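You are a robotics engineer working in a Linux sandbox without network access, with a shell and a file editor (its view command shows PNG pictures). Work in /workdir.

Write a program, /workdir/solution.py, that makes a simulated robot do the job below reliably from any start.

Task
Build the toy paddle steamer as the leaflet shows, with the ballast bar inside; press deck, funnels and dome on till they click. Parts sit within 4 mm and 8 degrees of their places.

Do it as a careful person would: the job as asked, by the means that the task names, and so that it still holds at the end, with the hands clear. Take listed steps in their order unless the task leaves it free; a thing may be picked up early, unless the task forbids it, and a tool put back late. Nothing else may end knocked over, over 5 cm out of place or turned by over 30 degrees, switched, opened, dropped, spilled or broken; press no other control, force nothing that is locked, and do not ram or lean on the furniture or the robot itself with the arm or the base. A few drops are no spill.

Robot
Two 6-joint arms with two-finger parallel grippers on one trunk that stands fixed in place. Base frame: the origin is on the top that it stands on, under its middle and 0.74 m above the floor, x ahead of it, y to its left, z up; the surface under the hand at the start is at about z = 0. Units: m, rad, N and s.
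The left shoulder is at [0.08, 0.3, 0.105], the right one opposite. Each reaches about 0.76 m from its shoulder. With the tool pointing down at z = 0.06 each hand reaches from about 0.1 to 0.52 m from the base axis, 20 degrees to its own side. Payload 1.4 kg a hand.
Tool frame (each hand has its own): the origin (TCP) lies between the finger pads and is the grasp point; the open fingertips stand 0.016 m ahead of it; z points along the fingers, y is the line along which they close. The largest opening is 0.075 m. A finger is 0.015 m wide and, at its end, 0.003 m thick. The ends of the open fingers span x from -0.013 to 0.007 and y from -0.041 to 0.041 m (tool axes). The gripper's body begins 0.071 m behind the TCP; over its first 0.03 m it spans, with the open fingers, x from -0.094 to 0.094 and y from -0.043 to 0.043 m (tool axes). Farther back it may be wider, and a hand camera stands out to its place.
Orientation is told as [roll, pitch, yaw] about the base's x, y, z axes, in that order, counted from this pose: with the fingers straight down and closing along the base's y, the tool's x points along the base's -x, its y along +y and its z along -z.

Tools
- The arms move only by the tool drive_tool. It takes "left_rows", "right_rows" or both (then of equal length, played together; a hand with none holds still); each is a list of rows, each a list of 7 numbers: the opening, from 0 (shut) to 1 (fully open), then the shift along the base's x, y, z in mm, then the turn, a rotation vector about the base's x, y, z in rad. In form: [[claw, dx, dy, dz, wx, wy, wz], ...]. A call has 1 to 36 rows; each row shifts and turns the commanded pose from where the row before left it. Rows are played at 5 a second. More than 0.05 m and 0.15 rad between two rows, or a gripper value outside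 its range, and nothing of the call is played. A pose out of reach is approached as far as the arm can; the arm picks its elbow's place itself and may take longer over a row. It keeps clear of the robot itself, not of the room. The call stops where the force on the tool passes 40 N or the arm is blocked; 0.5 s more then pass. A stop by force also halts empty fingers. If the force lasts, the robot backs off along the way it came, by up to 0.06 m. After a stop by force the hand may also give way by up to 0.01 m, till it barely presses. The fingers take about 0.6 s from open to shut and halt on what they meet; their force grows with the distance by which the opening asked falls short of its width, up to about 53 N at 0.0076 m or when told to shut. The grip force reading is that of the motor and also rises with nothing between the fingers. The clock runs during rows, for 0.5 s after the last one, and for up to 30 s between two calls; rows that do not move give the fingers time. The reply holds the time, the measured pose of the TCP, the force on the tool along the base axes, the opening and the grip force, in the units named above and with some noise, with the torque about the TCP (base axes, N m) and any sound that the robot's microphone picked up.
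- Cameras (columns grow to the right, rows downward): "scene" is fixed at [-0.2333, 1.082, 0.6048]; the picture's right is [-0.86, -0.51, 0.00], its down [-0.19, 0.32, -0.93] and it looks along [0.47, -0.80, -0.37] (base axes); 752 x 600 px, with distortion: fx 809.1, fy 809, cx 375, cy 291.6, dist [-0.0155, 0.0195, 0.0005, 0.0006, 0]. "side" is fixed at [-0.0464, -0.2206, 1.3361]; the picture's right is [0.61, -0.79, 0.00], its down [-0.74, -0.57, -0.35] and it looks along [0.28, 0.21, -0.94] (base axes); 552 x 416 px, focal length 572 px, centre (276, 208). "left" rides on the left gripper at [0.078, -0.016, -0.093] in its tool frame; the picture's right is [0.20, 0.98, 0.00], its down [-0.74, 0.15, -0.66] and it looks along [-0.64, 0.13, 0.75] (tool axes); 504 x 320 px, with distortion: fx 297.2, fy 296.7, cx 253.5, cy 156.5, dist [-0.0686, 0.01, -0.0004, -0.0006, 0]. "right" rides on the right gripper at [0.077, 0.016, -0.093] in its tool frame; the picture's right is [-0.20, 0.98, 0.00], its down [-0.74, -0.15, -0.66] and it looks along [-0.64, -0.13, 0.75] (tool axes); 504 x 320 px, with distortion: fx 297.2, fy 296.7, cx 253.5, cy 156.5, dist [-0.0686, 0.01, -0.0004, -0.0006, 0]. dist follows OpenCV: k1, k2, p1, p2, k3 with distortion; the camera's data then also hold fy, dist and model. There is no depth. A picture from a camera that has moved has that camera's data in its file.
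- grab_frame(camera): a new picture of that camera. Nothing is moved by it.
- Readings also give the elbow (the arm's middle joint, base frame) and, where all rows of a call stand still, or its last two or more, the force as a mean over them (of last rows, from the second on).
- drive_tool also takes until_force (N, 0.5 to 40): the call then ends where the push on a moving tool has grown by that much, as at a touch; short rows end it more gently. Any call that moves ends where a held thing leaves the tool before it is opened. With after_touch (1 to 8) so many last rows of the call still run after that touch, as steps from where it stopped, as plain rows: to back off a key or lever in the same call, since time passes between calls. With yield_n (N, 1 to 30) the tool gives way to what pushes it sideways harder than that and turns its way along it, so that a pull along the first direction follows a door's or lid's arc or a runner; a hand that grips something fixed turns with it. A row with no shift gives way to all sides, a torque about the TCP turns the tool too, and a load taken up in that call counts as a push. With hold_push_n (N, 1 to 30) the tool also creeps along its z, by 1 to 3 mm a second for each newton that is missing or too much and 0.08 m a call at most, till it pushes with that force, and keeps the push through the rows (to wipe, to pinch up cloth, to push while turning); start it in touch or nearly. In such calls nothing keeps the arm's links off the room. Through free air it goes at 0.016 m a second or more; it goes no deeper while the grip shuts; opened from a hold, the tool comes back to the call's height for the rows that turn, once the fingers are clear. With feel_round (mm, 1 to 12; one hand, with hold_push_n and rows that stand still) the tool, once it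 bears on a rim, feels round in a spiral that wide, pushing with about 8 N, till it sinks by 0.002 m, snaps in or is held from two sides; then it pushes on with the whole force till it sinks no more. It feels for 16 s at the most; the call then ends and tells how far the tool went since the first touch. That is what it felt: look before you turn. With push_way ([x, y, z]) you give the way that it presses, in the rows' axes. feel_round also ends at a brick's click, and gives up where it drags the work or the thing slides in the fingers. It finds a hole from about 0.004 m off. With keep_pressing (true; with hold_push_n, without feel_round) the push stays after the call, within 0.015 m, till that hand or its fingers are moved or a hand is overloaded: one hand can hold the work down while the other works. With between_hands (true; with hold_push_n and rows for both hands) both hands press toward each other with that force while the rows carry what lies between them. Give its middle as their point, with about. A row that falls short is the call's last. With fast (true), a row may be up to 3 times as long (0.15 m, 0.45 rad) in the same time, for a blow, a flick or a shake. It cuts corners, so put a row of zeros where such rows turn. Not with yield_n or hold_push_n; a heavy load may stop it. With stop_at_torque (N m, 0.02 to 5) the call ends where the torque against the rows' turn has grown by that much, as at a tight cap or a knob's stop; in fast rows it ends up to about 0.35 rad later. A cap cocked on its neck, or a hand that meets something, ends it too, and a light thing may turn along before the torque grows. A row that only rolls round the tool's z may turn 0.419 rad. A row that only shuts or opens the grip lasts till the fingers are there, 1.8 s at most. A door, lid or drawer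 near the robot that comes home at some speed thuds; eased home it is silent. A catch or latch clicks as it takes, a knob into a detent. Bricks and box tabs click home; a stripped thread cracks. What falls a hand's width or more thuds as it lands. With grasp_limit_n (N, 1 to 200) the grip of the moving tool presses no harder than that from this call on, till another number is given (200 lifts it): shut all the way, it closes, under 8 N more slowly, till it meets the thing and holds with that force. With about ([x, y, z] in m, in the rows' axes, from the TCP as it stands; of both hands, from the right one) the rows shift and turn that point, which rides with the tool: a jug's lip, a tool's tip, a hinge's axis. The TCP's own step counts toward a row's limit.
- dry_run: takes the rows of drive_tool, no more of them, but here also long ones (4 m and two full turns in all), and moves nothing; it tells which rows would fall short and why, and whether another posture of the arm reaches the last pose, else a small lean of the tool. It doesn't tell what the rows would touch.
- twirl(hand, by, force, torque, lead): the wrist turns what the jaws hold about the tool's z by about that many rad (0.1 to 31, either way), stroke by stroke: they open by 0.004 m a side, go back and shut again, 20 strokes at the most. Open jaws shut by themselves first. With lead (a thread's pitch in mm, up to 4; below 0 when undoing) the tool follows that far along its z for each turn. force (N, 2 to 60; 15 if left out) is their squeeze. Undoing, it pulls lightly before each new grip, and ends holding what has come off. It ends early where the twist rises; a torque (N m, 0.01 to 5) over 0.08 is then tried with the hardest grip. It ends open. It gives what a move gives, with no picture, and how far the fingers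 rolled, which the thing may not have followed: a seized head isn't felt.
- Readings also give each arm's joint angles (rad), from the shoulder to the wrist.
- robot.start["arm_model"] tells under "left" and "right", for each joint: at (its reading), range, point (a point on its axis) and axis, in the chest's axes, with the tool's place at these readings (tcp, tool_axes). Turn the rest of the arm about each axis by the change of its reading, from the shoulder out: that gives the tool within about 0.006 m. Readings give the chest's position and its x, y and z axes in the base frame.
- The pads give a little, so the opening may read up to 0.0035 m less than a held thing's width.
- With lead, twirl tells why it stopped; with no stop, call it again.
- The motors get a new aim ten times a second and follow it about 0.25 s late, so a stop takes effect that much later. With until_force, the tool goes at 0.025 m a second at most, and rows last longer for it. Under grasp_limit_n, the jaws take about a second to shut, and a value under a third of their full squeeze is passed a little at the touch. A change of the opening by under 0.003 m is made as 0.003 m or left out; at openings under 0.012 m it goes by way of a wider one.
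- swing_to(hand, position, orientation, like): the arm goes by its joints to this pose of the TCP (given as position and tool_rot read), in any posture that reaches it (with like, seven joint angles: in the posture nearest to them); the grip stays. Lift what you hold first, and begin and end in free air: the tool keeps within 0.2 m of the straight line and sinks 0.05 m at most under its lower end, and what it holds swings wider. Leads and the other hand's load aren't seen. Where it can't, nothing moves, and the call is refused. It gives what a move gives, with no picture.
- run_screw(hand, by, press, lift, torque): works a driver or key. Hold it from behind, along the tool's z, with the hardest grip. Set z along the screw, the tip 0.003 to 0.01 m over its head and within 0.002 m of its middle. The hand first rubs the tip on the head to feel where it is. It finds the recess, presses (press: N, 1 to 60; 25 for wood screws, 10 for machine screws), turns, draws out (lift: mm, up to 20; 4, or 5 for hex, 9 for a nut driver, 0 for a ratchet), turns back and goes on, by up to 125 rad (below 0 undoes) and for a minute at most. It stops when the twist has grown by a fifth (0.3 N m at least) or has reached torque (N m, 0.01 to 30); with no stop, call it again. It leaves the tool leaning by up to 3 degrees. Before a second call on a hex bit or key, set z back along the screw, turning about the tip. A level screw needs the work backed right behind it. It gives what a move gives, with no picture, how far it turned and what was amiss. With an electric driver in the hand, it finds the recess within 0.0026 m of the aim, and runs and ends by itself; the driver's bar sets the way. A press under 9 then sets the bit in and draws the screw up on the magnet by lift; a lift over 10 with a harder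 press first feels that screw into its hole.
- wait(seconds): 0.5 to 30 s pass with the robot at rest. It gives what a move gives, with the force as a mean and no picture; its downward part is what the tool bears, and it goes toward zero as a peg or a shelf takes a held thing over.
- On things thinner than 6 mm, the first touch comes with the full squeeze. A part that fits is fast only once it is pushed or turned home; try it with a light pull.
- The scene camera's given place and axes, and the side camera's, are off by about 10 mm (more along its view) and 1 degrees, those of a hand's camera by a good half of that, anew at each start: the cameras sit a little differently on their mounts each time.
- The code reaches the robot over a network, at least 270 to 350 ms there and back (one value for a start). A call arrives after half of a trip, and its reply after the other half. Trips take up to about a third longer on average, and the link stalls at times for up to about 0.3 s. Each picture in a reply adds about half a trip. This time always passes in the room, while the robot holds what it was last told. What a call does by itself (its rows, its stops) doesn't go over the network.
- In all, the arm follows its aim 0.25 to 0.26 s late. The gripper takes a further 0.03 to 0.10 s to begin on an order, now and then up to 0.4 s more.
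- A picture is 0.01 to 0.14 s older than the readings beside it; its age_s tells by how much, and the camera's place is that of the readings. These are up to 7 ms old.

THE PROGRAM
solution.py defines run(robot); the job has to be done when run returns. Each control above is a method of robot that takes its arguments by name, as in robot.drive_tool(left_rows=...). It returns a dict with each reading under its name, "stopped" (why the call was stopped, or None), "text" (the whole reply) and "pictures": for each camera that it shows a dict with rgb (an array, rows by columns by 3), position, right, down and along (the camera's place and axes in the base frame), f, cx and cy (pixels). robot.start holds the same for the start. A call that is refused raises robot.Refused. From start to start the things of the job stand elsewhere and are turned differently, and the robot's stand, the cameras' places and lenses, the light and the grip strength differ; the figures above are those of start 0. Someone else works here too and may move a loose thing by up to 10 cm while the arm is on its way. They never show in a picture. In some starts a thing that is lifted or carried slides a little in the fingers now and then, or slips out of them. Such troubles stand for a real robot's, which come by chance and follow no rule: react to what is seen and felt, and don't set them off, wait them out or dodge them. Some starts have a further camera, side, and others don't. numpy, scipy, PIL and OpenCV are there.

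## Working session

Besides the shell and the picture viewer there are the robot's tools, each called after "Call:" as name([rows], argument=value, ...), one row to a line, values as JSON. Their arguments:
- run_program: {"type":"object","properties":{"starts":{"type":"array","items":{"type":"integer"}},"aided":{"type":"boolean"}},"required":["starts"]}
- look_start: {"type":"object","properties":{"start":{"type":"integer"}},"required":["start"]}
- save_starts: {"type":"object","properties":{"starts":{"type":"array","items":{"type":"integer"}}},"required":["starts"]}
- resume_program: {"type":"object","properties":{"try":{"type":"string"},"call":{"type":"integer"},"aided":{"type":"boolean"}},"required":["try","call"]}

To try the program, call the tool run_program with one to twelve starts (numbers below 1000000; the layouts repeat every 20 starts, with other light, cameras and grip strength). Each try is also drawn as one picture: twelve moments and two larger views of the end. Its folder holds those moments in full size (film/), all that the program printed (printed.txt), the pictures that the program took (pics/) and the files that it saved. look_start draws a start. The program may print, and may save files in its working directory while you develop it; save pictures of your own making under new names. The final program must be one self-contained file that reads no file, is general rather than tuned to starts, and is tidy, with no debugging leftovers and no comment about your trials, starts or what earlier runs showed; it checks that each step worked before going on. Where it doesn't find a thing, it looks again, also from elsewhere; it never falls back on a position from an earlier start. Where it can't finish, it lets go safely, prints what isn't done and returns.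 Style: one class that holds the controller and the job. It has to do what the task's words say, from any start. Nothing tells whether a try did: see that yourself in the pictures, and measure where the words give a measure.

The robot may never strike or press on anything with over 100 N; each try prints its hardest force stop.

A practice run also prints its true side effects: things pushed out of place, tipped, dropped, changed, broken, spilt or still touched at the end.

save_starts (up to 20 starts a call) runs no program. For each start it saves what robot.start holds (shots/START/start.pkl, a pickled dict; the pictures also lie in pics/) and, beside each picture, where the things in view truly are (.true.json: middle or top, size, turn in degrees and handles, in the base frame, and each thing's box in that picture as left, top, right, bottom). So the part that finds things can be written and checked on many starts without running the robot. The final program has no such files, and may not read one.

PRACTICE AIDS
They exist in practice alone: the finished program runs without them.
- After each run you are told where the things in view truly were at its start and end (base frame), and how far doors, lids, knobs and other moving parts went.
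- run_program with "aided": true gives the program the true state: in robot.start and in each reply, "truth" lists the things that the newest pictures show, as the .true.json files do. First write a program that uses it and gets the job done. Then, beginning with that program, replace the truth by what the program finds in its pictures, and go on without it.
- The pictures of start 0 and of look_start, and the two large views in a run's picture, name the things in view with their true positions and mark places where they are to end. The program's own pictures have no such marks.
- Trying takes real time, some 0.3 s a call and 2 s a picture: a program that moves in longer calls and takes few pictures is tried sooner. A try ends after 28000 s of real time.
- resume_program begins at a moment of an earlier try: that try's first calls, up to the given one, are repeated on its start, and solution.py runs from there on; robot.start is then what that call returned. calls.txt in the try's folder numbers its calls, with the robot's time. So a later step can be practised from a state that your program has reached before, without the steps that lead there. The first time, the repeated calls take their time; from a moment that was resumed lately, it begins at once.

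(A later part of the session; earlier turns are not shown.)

```bash
cd /workdir; cat src/f_find.py src/h_plan.py
```

```text
    # -----------------------------------------------------------------------------------------
    # Finding things
    # -----------------------------------------------------------------------------------------

    def on_board(self, points):
        """How far points are inside the work board's rim; below zero they are beside it."""
        if self.board.local is None:
            return np.ones(points.shape[:-1])
        board = self.pose_of(self.board)
        return (BOARD_HALF - np.abs((points - board[:3, 3]) @ board[:3, :2])).min(axis=-1)

    def way_to_lie(self, thing, pose, eye):
        """For a guess made at the board's height: flat on it, flat on the table, or aslant."""
        rim = self.on_board(apply(pose, thing.shape.corners))
        if not thing.stand and rim.min() > 0.004:
            return pose, LYING_FLAT
        if not thing.stand and rim.max() < -0.01:
            ray = point_of(pose, thing.shape.centre) - eye
            return shift(-ray / ray[2] * BOARD_TOP) @ pose, LYING_FLAT
        return pose, LYING_ANYHOW

    def weigh(self, thing, pose, deviations, views):
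        """Follows a guess through several views and adds up what speaks for it."""
        covariance = leeway(thing, pose, deviations)
        length = found = 0
        for view in views:
            expected = inverse(view.camera) @ pose
            doubt = covariance + leeway(thing, pose, view.error)
            fit = match(view, thing.shape, expected, doubt, self.scene(view, thing))
            if fit:
                length, found = length + fit.length, found + fit.length * merit(fit)
            if found <= 0.8 * IN_SIGHT * length:
                break
            if fit and merit(fit) > IN_SIGHT:
                change = vector_of(inverse(expected) @ fit.pose)
                pose = pose @ motion(covariance @ np.linalg.solve(doubt, change))
                covariance = covariance - learned(covariance, doubt, fit)
        return Record(pose=pose, deviations=deviations, share=found / (length + 4),
                      evidence=found - IN_SIGHT * length)

    def recognise(self, thing, views, rests, allowed):
        """The poses at which the views may show a thing, the likeliest first."""
        tried = []
        for view in views:
            free = free_pixels(view, self.scene(view, thing))
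            tried += [(*guess, view) for guess in guesses(view, thing, rests, free, allowed)]
        tried.sort(key=lambda guess: -guess[0])
        taken, results = [], []
        for score, pose, view in tried:
            most, weakest = (8, 0.7) if any(result.share > 0.68 for result in results) else (30, 0.5)
            if len(taken) >= most or score < max(0.2, weakest * tried[0][0]):
                break
            if all(gap(thing, pose, other) > 0.5 * thing.shape.radius for other in taken):
                taken.append(pose)
                in_turn = [view] + [other for other in views if other is not view]
                way = self.way_to_lie(thing, pose, view.camera[:3, 3])
                results.append(self.weigh(thing, *way, in_turn))
        return sorted(results, key=lambda result: -result.evidence)

    def mosaic(self, views, points, measure):
        """The mean of a map of the views at points in space; zero where none shows them."""
        total, count = np.zeros((2, *points.shape[:-1]))
        for view in views:
            cells = cells_of(view, project(view, apply(inverse(view.camera), points)))
            shown = free_pixels(view, self.scene(view)).take(cells)
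            total, count = total + shown * measure(view).take(cells), count + shown
        return total / np.maximum(count, 1)

    def find_furniture(self, views):
        """Finds the grey work board, and the leaflet that leans back from its far edge."""
        cell = 0.004
        floor = np.moveaxis(np.mgrid[0.1:0.7:cell, -0.7:0.7:cell, BOARD_TOP:1][..., 0], 0, -1)
        grey = self.mosaic(views, floor, lambda view: (view.paints[WOOD] < 0.4) - 0.5)
        votes = cv2.blur(grey, tuple((2 * BOARD_HALF[::-1] / cell).astype(int)),
                         borderType=cv2.BORDER_CONSTANT)
        board = shift(floor.reshape(-1, 3)[votes.argmax()] * [1, 1, 0])
        self.put(self.board, None, board, np.array([5, 5, 0.1, 0.3, 0.3, 15]) * 0.001)

        leaning = shift([BOARD_HALF[0] + 0.003, 0, 0]) @ turn(Y, 0.47)
        sheet = np.moveaxis(np.mgrid[0:1, -0.6:0.6:cell, 0.03:0.15:cell][:, 0], 0, -1)
        printed = self.mosaic(views, apply(board @ leaning, sheet), lambda view: cv2.dilate(
            np.float32(view.edges.max(axis=0) > 0.8), np.ones((15, 15))) - 0.55)
        votes = np.convolve(printed.mean(axis=1), np.ones(int(0.42 / cell)), "same")
        self.leaflet = shift([0, sheet[votes.argmax(), 0, 1], 0]) @ leaning
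        self.fixtures.append((solid((WHITE, box((0, 4), 215, (0, 305)))), self.leaflet))

    def within_reach(self, places):
        """Tells of places on the table whether they are in front of the robot and the leaflet."""
        free = (np.abs(places[:, 0] - 0.36) < 0.28) & (np.abs(places[:, 1]) < 0.6)
        if self.board.local is not None:
            foot = (self.pose_of(self.board) @ self.leaflet)[:3, 3]
            free &= (places[:, 0] < foot[0]) | (np.abs(places[:, 1] - foot[1]) > 0.21)
        return free

    def fence_off(self):
        """Keeps the hands off the ends of the table beyond the kit, where other things lie."""
        points = np.vstack([apply(self.pose_of(thing), thing.shape.corners) for thing in self.known()])
        right, left = points[:, 1].min() / MM - 65, points[:, 1].max() / MM + 65
        fences = solid((BLACK, box((0, 650), (left, left + 100), (0, 110))),
                       (BLACK, box((0, 650), (right - 100, right), (0, 110))))
        self.keep_out = thinned(np.vstack([trunk_solid().points, fences.points]), 0.008)

    # -----------------------------------------------------------------------------------------
    # Looking
    # -----------------------------------------------------------------------------------------

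    def centre_of(self, thing):
        return point_of(self.pose_of(thing), thing.shape.centre)

    def aboard(self, thing):
        return thing is self.hull or (thing.local is not None and thing.parent is thing.carrier is not None)

    def free_arms(self):
        return [arm for arm in self.arms if not arm.load]

    def look(self, arm, skip=None):
        """Takes a picture with a hand's camera and matches the load, the boat and what lies near."""
        picture = self.robot.grab_frame(camera=arm.hand)["pictures"][arm.hand]
        arm.q = backward(arm.side, read_camera(picture) @ inverse(arm.camera.local))
        view, tool = self.new_view(arm, picture), self.pose_of(arm)
        for thing in self.things:
            thing.seen = None
        if arm.load:
            self.put(arm.load, arm, tool @ arm.hold, IN_HAND, tool)
            arm.load.seen = self.track(view, arm.load, SLID, tool)
            hold = self.relative(arm, arm.load)
            if arm.load.seen and (arm.load.fit.surprise > 8 or gap(arm.load, arm.hold, hold) > 0.003):
                arm.hold = hold
        for thing in self.known():
            near = norm(self.centre_of(thing) - tool[:3, 3]) < 0.13 + thing.shape.radius
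            loose = thing.parent is None and thing is not self.board
            if thing is not skip and (self.aboard(thing) or loose and near):
                thing.seen = self.track(view, thing, NUDGED if loose else None)
        return view

    def survey(self):
        """Looks over the whole table with the cameras of the free hands."""
        views = []
        for arm in self.free_arms():
            for q in LOOKOUTS:
                self.travel(arm, q, 0.002)
                views.append(self.look(arm))
            self.travel(arm, PARKED)
        return views

    def viewpoint(self, thing, arms, earlier):
        """The arm and posture for a clear view of a thing, from another side than earlier views."""
        target, radius = self.centre_of(thing), thing.shape.radius
        surroundings = self.surroundings()
        outward, lean, roll = np.mgrid[-0.4:1:0.2, -0.3:0.4:0.3, -1.9:2:0.38].reshape(3, -1)
        options = []
        for arm in arms:
            heading = np.arctan2(target[1] - 0.3 * arm.side, target[0] - 0.06)
            aim = point_of(arm.camera.local, (0.16 + radius) * unit(np.array([0, -0.15, 1])))
            tools = (shift(target) @ turn(Z, heading) @ turn(Y, -outward) @ turn(X, lean)
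                     @ turn(Z, roll) @ FINGERS_DOWN @ shift(-aim))
            q = self.readings_for(arm, tools)
            sight = unit(point_of(tools, arm.camera.local[:3, 3]) - target)
            line = target + sight[:, None] * (radius + np.linspace(0.012, 0.15, 15))[:, None]
            cost = (3 * np.abs(np.arcsin(sight[:, 2]) - 0.9) + 0.15 * norm(q - arm.q)
                    + 100 * np.maximum(0.05 - joint_room(q), 0)
                    + 20 * ramp(self.clearance(arm, tools, surroundings), 0.025, 0.005)
                    + 2 * ramp(surroundings.query(line, eps=0.1)[0].min(axis=1), 0.012, 0.002))
            for view in earlier:
                cost += 4 * ramp(sight @ unit(view.camera[:3, 3] - target), 0.6, 1)
            options.append((cost.min(), arm, self.posture_for(arm, tools[cost.argmin()])))
        return min(options, key=lambda option: option[0])[1:]

    def view_from_side(self, thing, arms, views, skip=None):
        """Adds a close view of a thing, from a new side, to the views."""
        arm, q = self.viewpoint(thing, arms, views)
        self.travel(arm, q, FULL_OPENING)
        views.append(self.look(arm, skip))

    def examine(self, part, pose):
        """Has a close look at where a part seems to be; tells whether it is there."""
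        self.put(part, None, pose, LYING_ANYHOW)
        centre = self.centre_of(part)
        views = []
        self.view_from_side(part, self.arms, views, skip=part)
        self.view_from_side(part, [views[0].arm], views, skip=part)
        results = self.recognise(part, views, part.rests, lambda places: norm((places - centre)[:, :2]) < 0.03)
        results.append(self.weigh(part, pose, LYING_ANYHOW, views))
        best = max(results, key=lambda result: result.evidence * (1.1 if result.deviations is LYING_FLAT else 1))
        self.put(part, None, best.pose, best.deviations)
        colourless = part.shape.pieces[0].paint == STEEL
        if best.share > IN_SIGHT + 0.12 * colourless and self.track(views[-1], part):
            return True
        part.local = None
        return False

    def locate(self, part):
        """Makes sure of where a part lies; searches the table if it is not where it was."""
        if part.local is not None and self.examine(part, self.pose_of(part)):
            return
        guessed = self.recognise(part, self.survey(), part.rests, self.within_reach)
        if not any(self.examine(part, guess.pose) for guess in guessed[:4]):
            raise RuntimeError(f"the {part.name} is nowhere to be seen")

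    def find_boat(self, views):
        """Looks for the hull, with all that is on it, anywhere on the board; tells whether it is there."""
        aboard = [part for part in self.parts if self.aboard(part)]
        placed = [(self.hull, np.eye(4))] + [(part, self.relative(self.hull, part)) for part in aboard]
        boat = item("boat", solid(*[(piece.paint, apply(pose, piece.corners) / MM)
                                    for thing, pose in placed for piece in thing.shape.pieces]))
        boat.members = [thing.name for thing, _ in placed]
        found = self.recognise(boat, views, boat.rests, self.within_reach)
        if not found or found[0].share < STILL_THERE:
            return False
        pose = found[0].pose
        pose = shift([*pose[:2, 3], BOARD_TOP]) @ turn(Z, np.arctan2(pose[1, 0], pose[0, 0]))
        self.put(self.hull, None, pose, LYING_FLAT * [5, 5, 0.5, 0.1, 0.1, 1])
        return True

    def find_parts(self, views):
        """Notes where the views show the loose parts, the brightly painted ones first."""
        for part in sorted(self.parts, key=lambda part: part.shape.pieces[0].paint):
            if part.parent is None:
                for guess in self.recognise(part, views, part.rests[:part.usual], self.within_reach)[:1]:
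                    self.put(part, None, guess.pose, guess.deviations)

    def first_views(self, lookouts):
        """Pictures from high up, taken while nothing is known about the table."""
        views = []
        for arm in self.arms:
            self.follow(arm, [LOOKOUTS[2]])
            arm.grey = colour_cast(self.robot.grab_frame(camera=arm.hand)["pictures"][arm.hand])
            for q in lookouts:
                self.follow(arm, [q])
                views.append(self.look(arm))
                views[-1].error = FIRST_VIEW_ERROR
            self.follow(arm, [PARKED])
        return views

    def get_bearings(self):
        """Finds the hull, which both arms take their bearings from, and then all other things."""
        for arm in self.arms:
            self.track(self.new_view(arm, self.robot.start["pictures"][arm.hand]), arm.fingers)
        for arm in self.arms:
            arm.claw = 0.002 / FULL_OPENING
            self.follow(arm, [PARKED])
        if not any(self.find_boat(self.first_views(LOOKOUTS[some])) for some in ([2, 1], [0, 3, 4])):
            raise RuntimeError("the hull is nowhere to be seen")
        for arm in self.arms:
            self.travel(arm, LOOKOUTS[2])
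            views = [self.look(arm)]
            for _ in range(2):
                self.view_from_side(self.hull, [arm], views)
        views = self.survey()
        self.find_furniture(views)
        self.find_parts(views)
        self.fence_off()

    # -----------------------------------------------------------------------------------------
    # Choosing the hand, the grasp and, if need be, a stop on the way
    # -----------------------------------------------------------------------------------------

    def awkwardness(self, arm, tools, widths, rise, surroundings, pressing=False):
        """A cost for poses of the tool that it also has to rise from; infinite where it can't."""
        cost = np.full(tools.shape[:-2], np.inf)
        able = tools[..., 2, 2] < -0.15
        room = np.minimum(*[joint_room(self.readings_for(arm, lifted(tools[able], height)))
                            for height in (0, rise)])
        able[able] = room > 0.03
        cost[able] = ramp(room[room > 0.03], 0.25, 0.03)**2 * 1.5
        if pressing:
            q = self.readings_for(arm, tools[able])
            cost[able] += 2 * ramp(joint_room(q + push_lead(arm.side, q, 25)), 0, -0.2)
        sight = tools[..., 2, :3] @ arm.camera.local[:3, 2]
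        cost += 1.5 * (1 + tools[..., 2, 2]) + 2 * ramp(sight, -0.7, 0.1)
        for width in np.unique(widths):
            some = able & (widths == width)
            centres, radii = hand_balls(min(width + JAW_PLAY, FULL_OPENING))
            placed = apply(tools[some], centres)
            floor = (self.height_of(placed) - radii).min(axis=-1)
            fine = np.where(floor > 0, 3 * ramp(floor, 0.002, 0), np.inf)
            if surroundings:
                near = surroundings.query(placed[floor > 0], eps=0.05, distance_upper_bound=0.08)[0]
                fine[floor > 0] += np.interp((near - radii).min(axis=-1) / MM, [-3, 0, 3, 8], [30, 4, 1, 0],
                                             left=np.inf)
            cost[some] += fine
        return cost

    def tried_before(self, part, tools):
        """A cost for poses of the tool that are like one that has failed on this part."""
        return sum(1.5 * ramp((tools[..., :3, :3] * failed[:3, :3]).sum(axis=(-2, -1)), 2.5, 3)
                   * (norm(tools[..., :3, 3] - failed[:3, 3]) < 0.02) for failed in part.failed_grasps)

    def grasp_costs(self, part, pose, rise, surroundings=None, pressing=False):
        """The cost of holding a part at a pose, for each arm, twin and grasp."""
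        tools = (pose @ part.twins)[:, None] @ part.grasps.tools
        costs = [self.awkwardness(arm, tools, part.grasps.widths, rise, surroundings, pressing)
                 for arm in self.arms]
        return costs + part.grasps.costs / 2 + self.tried_before(part, tools)

    def stops_for(self, part, surroundings):
        """Poses in which a part can be put down, at the freest spots of the board."""
        spots = apply(self.pose_of(self.board),
                      np.mgrid[-0.14:0.15:0.01, -0.35:0.36:0.01, BOARD_TOP:1].reshape(3, -1).T)
        room = np.minimum(surroundings.query(spots + [0, 0, 0.015])[0], self.on_board(spots) + 0.03)
        lying = np.vstack([headings(part, rest, 12) @ resting(part.shape, rest) for rest in part.rests])
        points, stops = thinned(part.shape.points, 0.008), []
        for _ in range(5):
            spot = spots[room.argmax()]
            room[norm(spots - spot) < 0.1] = -1
            placed = apply(shift(spot) @ lying, points)
            free = surroundings.query(placed, distance_upper_bound=0.02)[0].min(axis=1) > 0.01
            stops += list(shift(spot) @ lying[free])
        return stops

    def plan(self, part):
        """The arm and grasp with which to take a part, and its next stop; None for its seat."""
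        part.grasps = part.grasps or grasps_of(part)
        surroundings = self.surroundings(part)
        taking = self.grasp_costs(part, self.pose_of(part), 0.02, surroundings)
        seating = self.grasp_costs(part, self.seat_of(part), part.mouths[0] + HOVER, surroundings, part.clicks)
        seating = np.where(part.grasps.seats, seating.min(axis=1), np.inf)
        stop, onward = None, seating
        if (taking.min(axis=1) + seating).min() > STOP_COST:
            stops = self.stops_for(part, surroundings)
            costs = np.array([self.grasp_costs(part, pose, 0.02).min(axis=1) for pose in stops] + [seating])
            fees, checked = np.r_[np.full(len(stops), STOP_COST), 0][:, None, None], {len(stops)}
            while True:
                ahead = seating[None]
                for _ in range(3):
                    ahead = costs + fees + (fees > 0) * (costs + ahead.min(axis=0)).min(axis=(1, 2), keepdims=True)
                best = (taking.min(axis=1) + ahead).min(axis=(1, 2)).argmin()
                if best in checked:
                    break
                checked.add(best)
                costs[best] = self.grasp_costs(part, stops[best], 0.02, surroundings).min(axis=1)
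            stop, onward = (stops + [None])[best], ahead[best]
        total = taking + onward[:, None]
        if np.isinf(total.min()):
            raise RuntimeError(f"no hand can get at the {part.name}")
        arm, twin, grasp = np.unravel_index(total.argmin(), total.shape)
        return Record(arm=self.arms[arm], tool=part.twins[twin] @ part.grasps.tools[grasp],
                      width=part.grasps.widths[grasp], stop=stop, cost=total.min())
```

```bash
cd /workdir; cat src/b_parts.py; cat dev/rec.py dev/tail.py dev/tail_ins.py dev/mk.sh dev/mkr.sh dev/ed.py
```

```text
# ---------------------------------------------------------------------------------------------
# Solid models: unions of convex pieces, measured in mm
# ---------------------------------------------------------------------------------------------

# A piece that is painted BULK takes up room and hides other things, but its edges are not used.
# STEEL is grey where it faces up; its sides mirror whatever is near.
(NOTHING, RED, YELLOW, BLUE, GREEN, ORANGE, WHITE, BLACK, WOOD, GREY, STEEL, HOLE, FINGER,
 BULK) = range(14)


def box(xs, ys, zs):
    """Corners of a box; a single number stands for the span from minus to plus that much."""
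    xs, ys, zs = [(-span, span) if np.isscalar(span) else span for span in (xs, ys, zs)]
    return np.array([(x, y, z) for x in xs for y in ys for z in zs], float)


def lathe(profile, x=0.0, sides=32):
    """Corners of a body of revolution about an upright axis, from (radius, height) pairs."""
    angle = (np.arange(sides) + 0.5) * 2 * np.pi / sides
    ring = np.c_[np.cos(angle), np.sin(angle), 0 * angle] * 2 / (1 + np.cos(np.pi / sides))
    return np.vstack([ring * radius + [x, 0, z] for radius, z in profile])


def rod(radius, bottom, top, x=0.0):
    return lathe([(radius, bottom), (radius, top)], x)


def peg(radius, bottom, top, x=0.0):
    return lathe([(radius, bottom), (radius, top - 1.5), (radius - 1.5, top)], x)


def piece(paint, corners):
    """A convex piece: its planes, its edges with the normals beside them, and surface points."""
    corners = np.asarray(corners, float) * MM
    hull = ConvexHull(corners)
    normals = hull.equations[:, :3]
    edges = np.array([(*np.delete(hull.simplices[i], k), i, j)
                      for i, beside in enumerate(hull.neighbors) for k, j in enumerate(beside)
                      if i < j and normals[i] @ normals[j] < 0.99999])
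    points = []
    for a, b, c in corners[hull.simplices]:
        steps = [np.linspace(0, 1, min(int(norm(far - a) / 0.002) + 2, 100)) for far in (b, c)]
        s, t = [grid.reshape(-1, 1) for grid in np.meshgrid(*steps)]
        points.append((a + s * (b - a) + t * (c - a))[(s + t)[:, 0] <= 1.001])
    centre = (corners.min(axis=0) + corners.max(axis=0)) / 2
    return Record(paint=paint, corners=corners, planes=np.unique(hull.equations.round(6), axis=0),
                  ends=corners[edges[:, :2]], beside=normals[edges[:, 2:]], centre=centre,
                  radius=norm(corners - centre).max(), points=np.vstack(points))


def thinned(points, spacing):
    return points[np.unique(np.round(points / spacing), axis=0, return_index=True)[1]]


def solid(*painted):
    pieces = [piece(paint, corners) for paint, corners in painted]
    drawn = [p for p in pieces if p.paint != BULK]
    corners = np.vstack([p.corners for p in pieces])
    centre = (corners.min(axis=0) + corners.max(axis=0)) / 2
    beside = np.vstack([p.beside for p in drawn])
    return Record(pieces=pieces, corners=corners[ConvexHull(corners).vertices], centre=centre,
                  radius=norm(corners - centre).max(), ends=np.vstack([p.ends for p in drawn]),
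                  beside=beside, sharp=(beside[:, 0] * beside[:, 1]).sum(axis=1) < 0.6,
                  centres=np.array([p.centre for p in pieces]),
                  radii=np.array([p.radius for p in pieces]), sketches={},
                  points=thinned(np.vstack([corners] + [p.points for p in pieces]), 0.002))


def hull_solid():
    bow = [(x, side * y, z) for x, y in [(86.7, 37.2), (110, 33.4), (135, 19.2), (149.4, 0.05)]
           for side in (1, -1) for z in (0.3, 37)]
    painted = [(RED, box((-93.8, 86.7), 37.2, (0.3, 5.8))), (RED, bow),
               (RED, box((-93.8, -86.8), 37.2, (0.3, 37))),
               (RED, rod(8.7, 37, 55.7, 118)), (HOLE, rod(4.2, 37, 55.75, 118))]
    for side in (1, -1):
        fork = (side * 28.7, side * 36.9)
        painted += [(RED, box((-93.8, 86.7), (side * 29.9, side * 37.2), (0.3, 37))),
                    (BULK, box(86.8, (side * 26.8, side * 29.9), (25, 29))),
                    (WHITE, box((-92, 86), (side * 36, side * 37.9), (25.2, 31))),
                    (RED, box((-138.7, -93.8), fork, (16.5, 29.5))),
                    (RED, box((-138.7, -128.6), fork, (29.5, 42.7))),
                    (RED, box((-119.6, -109.4), fork, (29.5, 42.7))),
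                    (RED, box((side * 30.8, side * 33.7), 13.7, (5.8, 12.4))),
                    (RED, box((14, 30.8), (side * 10.8, side * 13.7), (5.8, 12.4))),
                    (RED, box((-30.8, -14), (side * 10.8, side * 13.7), (5.8, 12.4)))]
    return solid(*painted)


def ring_solid(paint, radius, thickness):
    angle = np.arange(16) * np.pi / 8
    section = np.c_[radius + thickness * np.cos(angle), 0 * angle, thickness * np.sin(angle)]
    sections = apply(turn(Z, np.arange(26) * np.pi / 12), section)
    ring = solid(*[(paint, np.vstack(sections[i:i + 3])) for i in range(24)])
    once = np.unique(ring.ends.mean(axis=1).round(6), axis=0, return_index=True)[1]
    smooth = once[~ring.sharp[once]]
    ring.ends, ring.beside, ring.sharp = ring.ends[smooth], ring.beside[smooth], ring.sharp[smooth]
    return ring


def trunk_solid():
    """The robot's trunk and the feet of its arms."""
    foot = lathe([(58, 0), (70, 100), (70, 400)], 60)
    return solid((BLACK, box(45, 45, (0, 400))), *[(BLACK, foot + [0, y, 0]) for y in (-300, 300)])


@lru_cache(maxsize=8)
def finger_solid(opening):
    """Both fingers as the hand camera sees them, in the tool frame."""
    levels = np.array([
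        [(5.9, -0.2, 13.7), (5.9, 2.6, 13.7), (-6.8, -0.4, 12.4), (-6.8, 2.6, 12.4)],
        [(5.9, 0.6, -12.7), (5.9, 7.2, -12.7), (-29.4, 0.9, -12.7), (-29.4, 5.8, -12.7)],
        [(5.9, 2.6, -45.9), (5.9, 21.1, -45.9), (-59.4, 2.7, -45.9), (-59.4, 15, -45.9)],
        [(5.9, 3.2, -55.2), (5.9, 24.8, -55.2), (-67.9, 3.2, -55.2), (-67.9, 24.8, -55.2)],
    ]) + [0, opening / 2 / MM, 0]
    return solid((BULK, box((-94, 5), 46, (-100, -55))),
                 *[(FINGER, np.vstack(span) * [1, side, 1])
                   for side in (1, -1) for span in (levels[:2], levels[1:])])


"""dev only: logging + snapshots"""
import pickle,time,traceback,numpy as np,functools,os
np.set_printoptions(precision=1,suppress=True,linewidth=200)
class Rob:
    def __init__(s,r,log): s.r=r;s.start=r.start;s.Refused=r.Refused;s.n=0;s.log=log;s.truth={};s.calls=[];s.t=0;s.upd(r.start)
    def upd(s,r):
        f=[t for t in r.get('truth') or [] if t['name']=='toy funnel']
        for t in r.get('truth') or []: s.truth[t['name']]=[t]
        if f:s.truth['toy funnel']=f
    def __getattr__(s,name):
        def call(**kw):
            s.n+=1;r=getattr(s.r,name)(**kw);s.upd(r);s.t=r.get('t',s.t);s.last=r
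            s.calls.append((s.n,name,kw,{k:v for k,v in r.items() if k not in('pictures','text')}))
            if name!='grab_frame':
                s.st=r
                ex=[l for l in r['text'].split('\n') if not l.startswith(('left','right','chest','t:','truth'))]
                if ex or r.get('stopped'):s.log('   !!',s.n,r.get('stopped'),ex)
            return r
        return call
def snap(b):
    nm=lambda f:None if f is None else getattr(f,'name',None) or f.hand
    return dict(state=b.state.copy(),cov=b.covariance.astype(np.float64),things={t.name:dict(parent=nm(t.parent),**{k:v for k,v in vars(t).items() if k in('local','seen','clicked','presses','tries','failed_grasps')},nostand=t.stand is None) for t in b.things},
      arms=[{k:(nm(v) if k=='load' else np.copy(v) if isinstance(v,np.ndarray) else v) for k,v in vars(a).items() if k not in('camera','fingers','parent')} for a in b.arms],
      fixtures=[([(p.paint,p.corners*1000) for p in s.pieces],T) for s,T in b.fixtures],leaflet=getattr(b,'leaflet',None))
def restore(b,S,G):
    by={t.name:t for t in b.things};by.update({a.hand:a for a in b.arms});by[None]=None
    b.state=S['state'].copy();b.covariance=S['cov'].astype(float)
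    for t in b.things:
        d=dict(S['things'][t.name]);d['parent']=by[d['parent']]
        if d.pop('nostand'):t.stand=None;t.shape=t.bare
        vars(t).update(d)
    for a,d in zip(b.arms,S['arms']):vars(a).update({k:np.copy(v) if isinstance(v,np.ndarray) else v for k,v in d.items()});a.load=by[d['load']]
    if len(b.fixtures)!=len(S['fixtures']):b.fixtures=[(G['solid'](*p),T) for p,T in S['fixtures']]
    b.leaflet=S['leaflet']
    if hasattr(b,'undone') and b.undone():b.at_work=b.undone()[0]
    if b.board.local is not None and not getattr(b,"_f",0):b.fence_off();b._f=1
TN={'hull':'toy hull','deck':'toy deck','cabin':'toy cabin','roof':'cabin roof','wheelhouse':'toy wheelhouse','rear funnel':'toy funnel','front funnel':'toy funnel','dome':'wheelhouse dome','barrel':'toy barrel','lifebuoy':'toy lifebuoy','mast':'toy mast'}
def instrument(G,robot):
    f=open('log.txt','w');t0=time.time()
    def log(*a): print(*a,file=f,flush=True)
    R=Rob(robot,log);B=G['SteamerBuilder'];depth=[0];os.makedirs('snap',exist_ok=True)
    pickle.dump({k:({h:v[h] for h in('left','right') if h in v} if k=='pictures' else v) for k,v in robot.start.items()},open('snap/start.pkl','wb'))
    inv,vec,norm=G['inverse'],G['vector_of'],G['norm']
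    def nm(x):
        if isinstance(x,(int,float)):return '%.4g'%x
        return getattr(x,'name',None) or getattr(x,'hand',None) or ''
    def tru(b,t):
        c=b.centre_of(t);L=R.truth.get(TN.get(t.name,t.name))
        if not L:return ''
        x=min(L,key=lambda x:norm(c-x['centre']));return 'truth %s y%d t%d est-true %s'%(np.array(x['centre'])*1000,x['yaw'],x['tilt'],(c-x['centre'])*1000)
    def where(b,t):
        if t.local is None:return 'unknown'
        T=b.pose_of(t);return '%s y%.0f t%.0f %s'%(b.centre_of(t)*1000,np.degrees(np.arctan2(T[1,0],T[0,0])),np.degrees(np.arccos(np.clip(T[2,2],-1,1))),tru(b,t))
    def miss(b,arm,tool): return G['steps_between'](np.array([tool,b.pose_of(arm)]))[0]*1000
    def force(arm): return 'F%s w%.1f'%(np.array(R.st[arm.hand+'_force']),R.st[arm.hand+'_width']*1000)
    def after_look(b,r,arm,*a,**k):
        o=' '.join('%s%s:%.2f/%.0f/%d'%('' if t.seen else '!',t.name.split()[-1][:6],t.fit.share,t.fit.surprise,t.fit.length) for t in b.things if t.seen is not None)
        if arm.load:
            T=b.relative(arm,arm.load);c=arm.load.shape.centre
            o+=' | inhand %s %s'%((G['point_of'](T,c)-G['point_of'](b._hold,c))*1000,vec(T@inv(b._hold))[3:]*1000)
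            if arm.load.carrier.local is not None:o+=' off %s %.0f'%(b.off_seat(arm.load)[0]*1000,b.off_seat(arm.load)[1]*1000)
        return o
    def after_plan(b,r,part,*a,**k):
        T=b.pose_of(part)@r.tool
        return '%s cost %.2f w%.0f tilt %.0f stop %s'%(r.arm.hand,r.cost,r.width*1000,np.degrees(np.arccos(-T[2,2])),None if r.stop is None else (r.stop[:3,3]*1000,round(r.stop[2,2],1)))
    AFTER=dict(look=after_look,plan=after_plan,
      examine=lambda b,r,part,*a,**k:'%s %s'%(r,where(b,part)),
      recognise=lambda b,r,*a,**k:' '.join('%.2f:%.0f%s@%d,%d'%(x.share,x.evidence,'' if x.deviations is G['LYING_FLAT'] else 't',*x.pose[:2,3]*1000) for x in r[:4]),
      line_up=lambda b,r,arm,q,*a,**k:'miss %s'%miss(b,arm,b.tool_at(arm,q)),
      sink=lambda b,r,arm,level=0:'%s left %.1f %s'%(r,(b.pose_of(arm)[2,3]-level)*1000,force(arm)),
      foot_error=lambda b,r,part,place:'%s turn %s %s'%(r*1000,vec(b.relative(part.carrier,part)@inv(place))[3:]*1000,tru(b,part)),
      find_boat=lambda b,r,*a:'%s %s'%(r,where(b,b.hull)),
      glide=lambda b,r,arm,*T,**k:'miss %s %s'%(miss(b,arm,T[-1]),force(arm)),
      set_opening=lambda b,r,arm,*a,**k:force(arm)+' g%.0f'%R.st[arm.hand+'_grasp_force'],
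      travel=lambda b,r,arm,q,*a,**k:'dq %s'%((arm.q-q)*1000).round(),
      inspect=lambda b,r,part,*a,**k:'%s off %s %.0f %s'%(r,b.off_seat(part)[0]*1000,b.off_seat(part)[1]*1000,where(b,part)) if part.local is not None else 'gone',
      drive=lambda b,r,arm,*a,**k:'%s %s'%(b.pose_of(arm)[:3,3]*1000,force(arm)))
    stack=[]
    def wrap(name):
        fn=getattr(B,name)
        @functools.wraps(fn)
        def w(b,*a,**k):
            head=' '.join([name]+[nm(x) for x in a if nm(x)]);c0=time.process_time()
            quiet=name=='drive' and stack[-1:] not in(['press'],['lower']) or name=='travel' or name=='glide' and stack[-1:]==['line_up']
            if name not in AFTER:log(' '*len(stack)+'>',head,'#%d t=%.0f'%(R.n,R.t))
            if name in('mount','plan','pick_up','carry','press','let_go','recover'):pickle.dump(snap(b),open('snap/%s_%d.pkl'%(name,R.n),'wb'))
            if name=='look':S=snap(b);b._hold=getattr(a[0],'hold',None);S['skip']=nm(k.get('skip',a[1] if len(a)>1 else None))
            stack.append(name);n0=R.n
            try:r=fn(b,*a,**k)
            except Exception as e:
                if not getattr(e,'told',0):log(' '*len(stack)+'EXC',head,repr(e));e.told=1
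                raise
            finally:stack.pop()
            if name=='look':
                S['hand']=a[0].hand;S['pic']=R.last['pictures'][a[0].hand];S['truth']=R.last.get('truth');pickle.dump(S,open('snap/look_%d.pkl'%R.n,'wb'))
            if name in AFTER and not quiet:log(' '*len(stack)+head,'#%d%s'%(R.n,'x%d'%(R.n-n0) if R.n-n0>1 else ''),AFTER[name](b,r,*a,**k),*['[%.0fs]'%(time.process_time()-c0)]*(time.process_time()-c0>2))
            return r
        setattr(B,name,w)
    for n in list(AFTER)+['mount','locate','pick_up','carry','press','let_go','survey','get_bearings','recover','fall_in_step','press_home','set_down','enter','check_boat','put_aside','clear_off','find_parts']:
        if hasattr(B,n):wrap(n)
    b=B(R)
    def go(fn):
        try:fn(b)
        except Exception: log(''.join(l+'\n' for l in traceback.format_exc().split('\n') if 'solution.py' in l or 'Error' in l));print(traceback.format_exc()[-150:])
        finally:
            pickle.dump(R.calls,open('calls.pkl','wb'));print('calls',R.n,'real',round(time.time()-t0),'cpu',round(time.process_time()),'sim',R.t,'MB',__import__('resource').getrusage(0).ru_maxrss//1024)
    return b,go
def resumed(G,robot,run,name):
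    now=robot.start;D=f'/workdir/runs/{run}/snap/'
    class P:
        start=pickle.load(open(D+'start.pkl','rb'))
        def __getattr__(s,n):return getattr(robot,n)
    b,go=instrument(G,P());restore(b,pickle.load(open(D+name+'.pkl','rb')),G);b.robot.upd(now);b.robot.st=now if 'left_width' in now else P.start
    b.robot.n=int(name.split('_')[-1]);b.by={t.name.split()[0]:t for t in b.things}
    for p in b.parts:
        if any(a.load is p for a in b.arms):p.grasps=G['grasps_of'](p)
    return b,go


def run(robot):
    import sys
    sys.path.insert(0, '/workdir/dev')
    import rec
    b, go = rec.instrument(globals(), robot)
    go(lambda b: b.build())


def run(robot):
    import sys, pickle
    sys.path.insert(0, '/workdir/dev')
    import rec
    b, go = rec.instrument(globals(), robot)
    def test(b):
        b.get_bearings(); rng = np.random.default_rng(1)
        for part, n in ((b.parts[0], 3), (b.parts[-1], 4)):
            b.at_work = part
            for _ in range(4):
                b.locate(part); plan = b.plan(part); b.pick_up(part, plan)
                if plan.stop is None: break
                b.set_down(plan.arm, plan.stop[None])
            arm = plan.arm; res = []
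            for k in range(n):
                seat = b.carry(arm, part.carrier, part.seat[None]); n0 = b.robot.n
                try: b.enter(arm, seat, part.mouths[0]); res.append(b.robot.n - n0)
                except RuntimeError: res.append(None)
                if k < n - 1: b.glide(arm, lifted(b.pose_of(arm), 0.012 + part.mouths[0]), stride=0.003)
            print(part.name, res)
            b.let_go(arm); b.inspect(part, arm)
    go(test)
#!/bin/sh
cd /workdir; cat src/[a-y]_*.py > dev/core.py
if [ "$1" = final ]; then cp dev/core.py solution.py; elif [ -n "$1" ]; then cat dev/core.py $1 > solution.py; fi
#!/bin/sh
# mkr.sh tail run snap
cd /workdir; sh dev/mk.sh dev/$1; printf '\nRUN, SNAP = "%s", "%s"\n' $2 $3 >> solution.py
def sub(p,a,b):
    p='/workdir/'+p;s=open(p).read();assert a in s,(p,a);open(p,'w').write(s.replace(a,b))
def fn(p,name,new):
    """replace a whole def"""
    import re
    p='/workdir/'+p;s=open(p).read();m=re.search(r'^( *)def %s\(.*?(?=^\n+(?: {0,%%d}\S|\Z)|\Z)'%name%len(re.search(r'^( *)def %s\('%name,s,re.M)[1]),s,re.M|re.S)
    open(p,'w').write(s[:m.start()]+(new.strip('\n')+'\n'+s[m.end():] if new else s[m.end():].lstrip('\n')))
```

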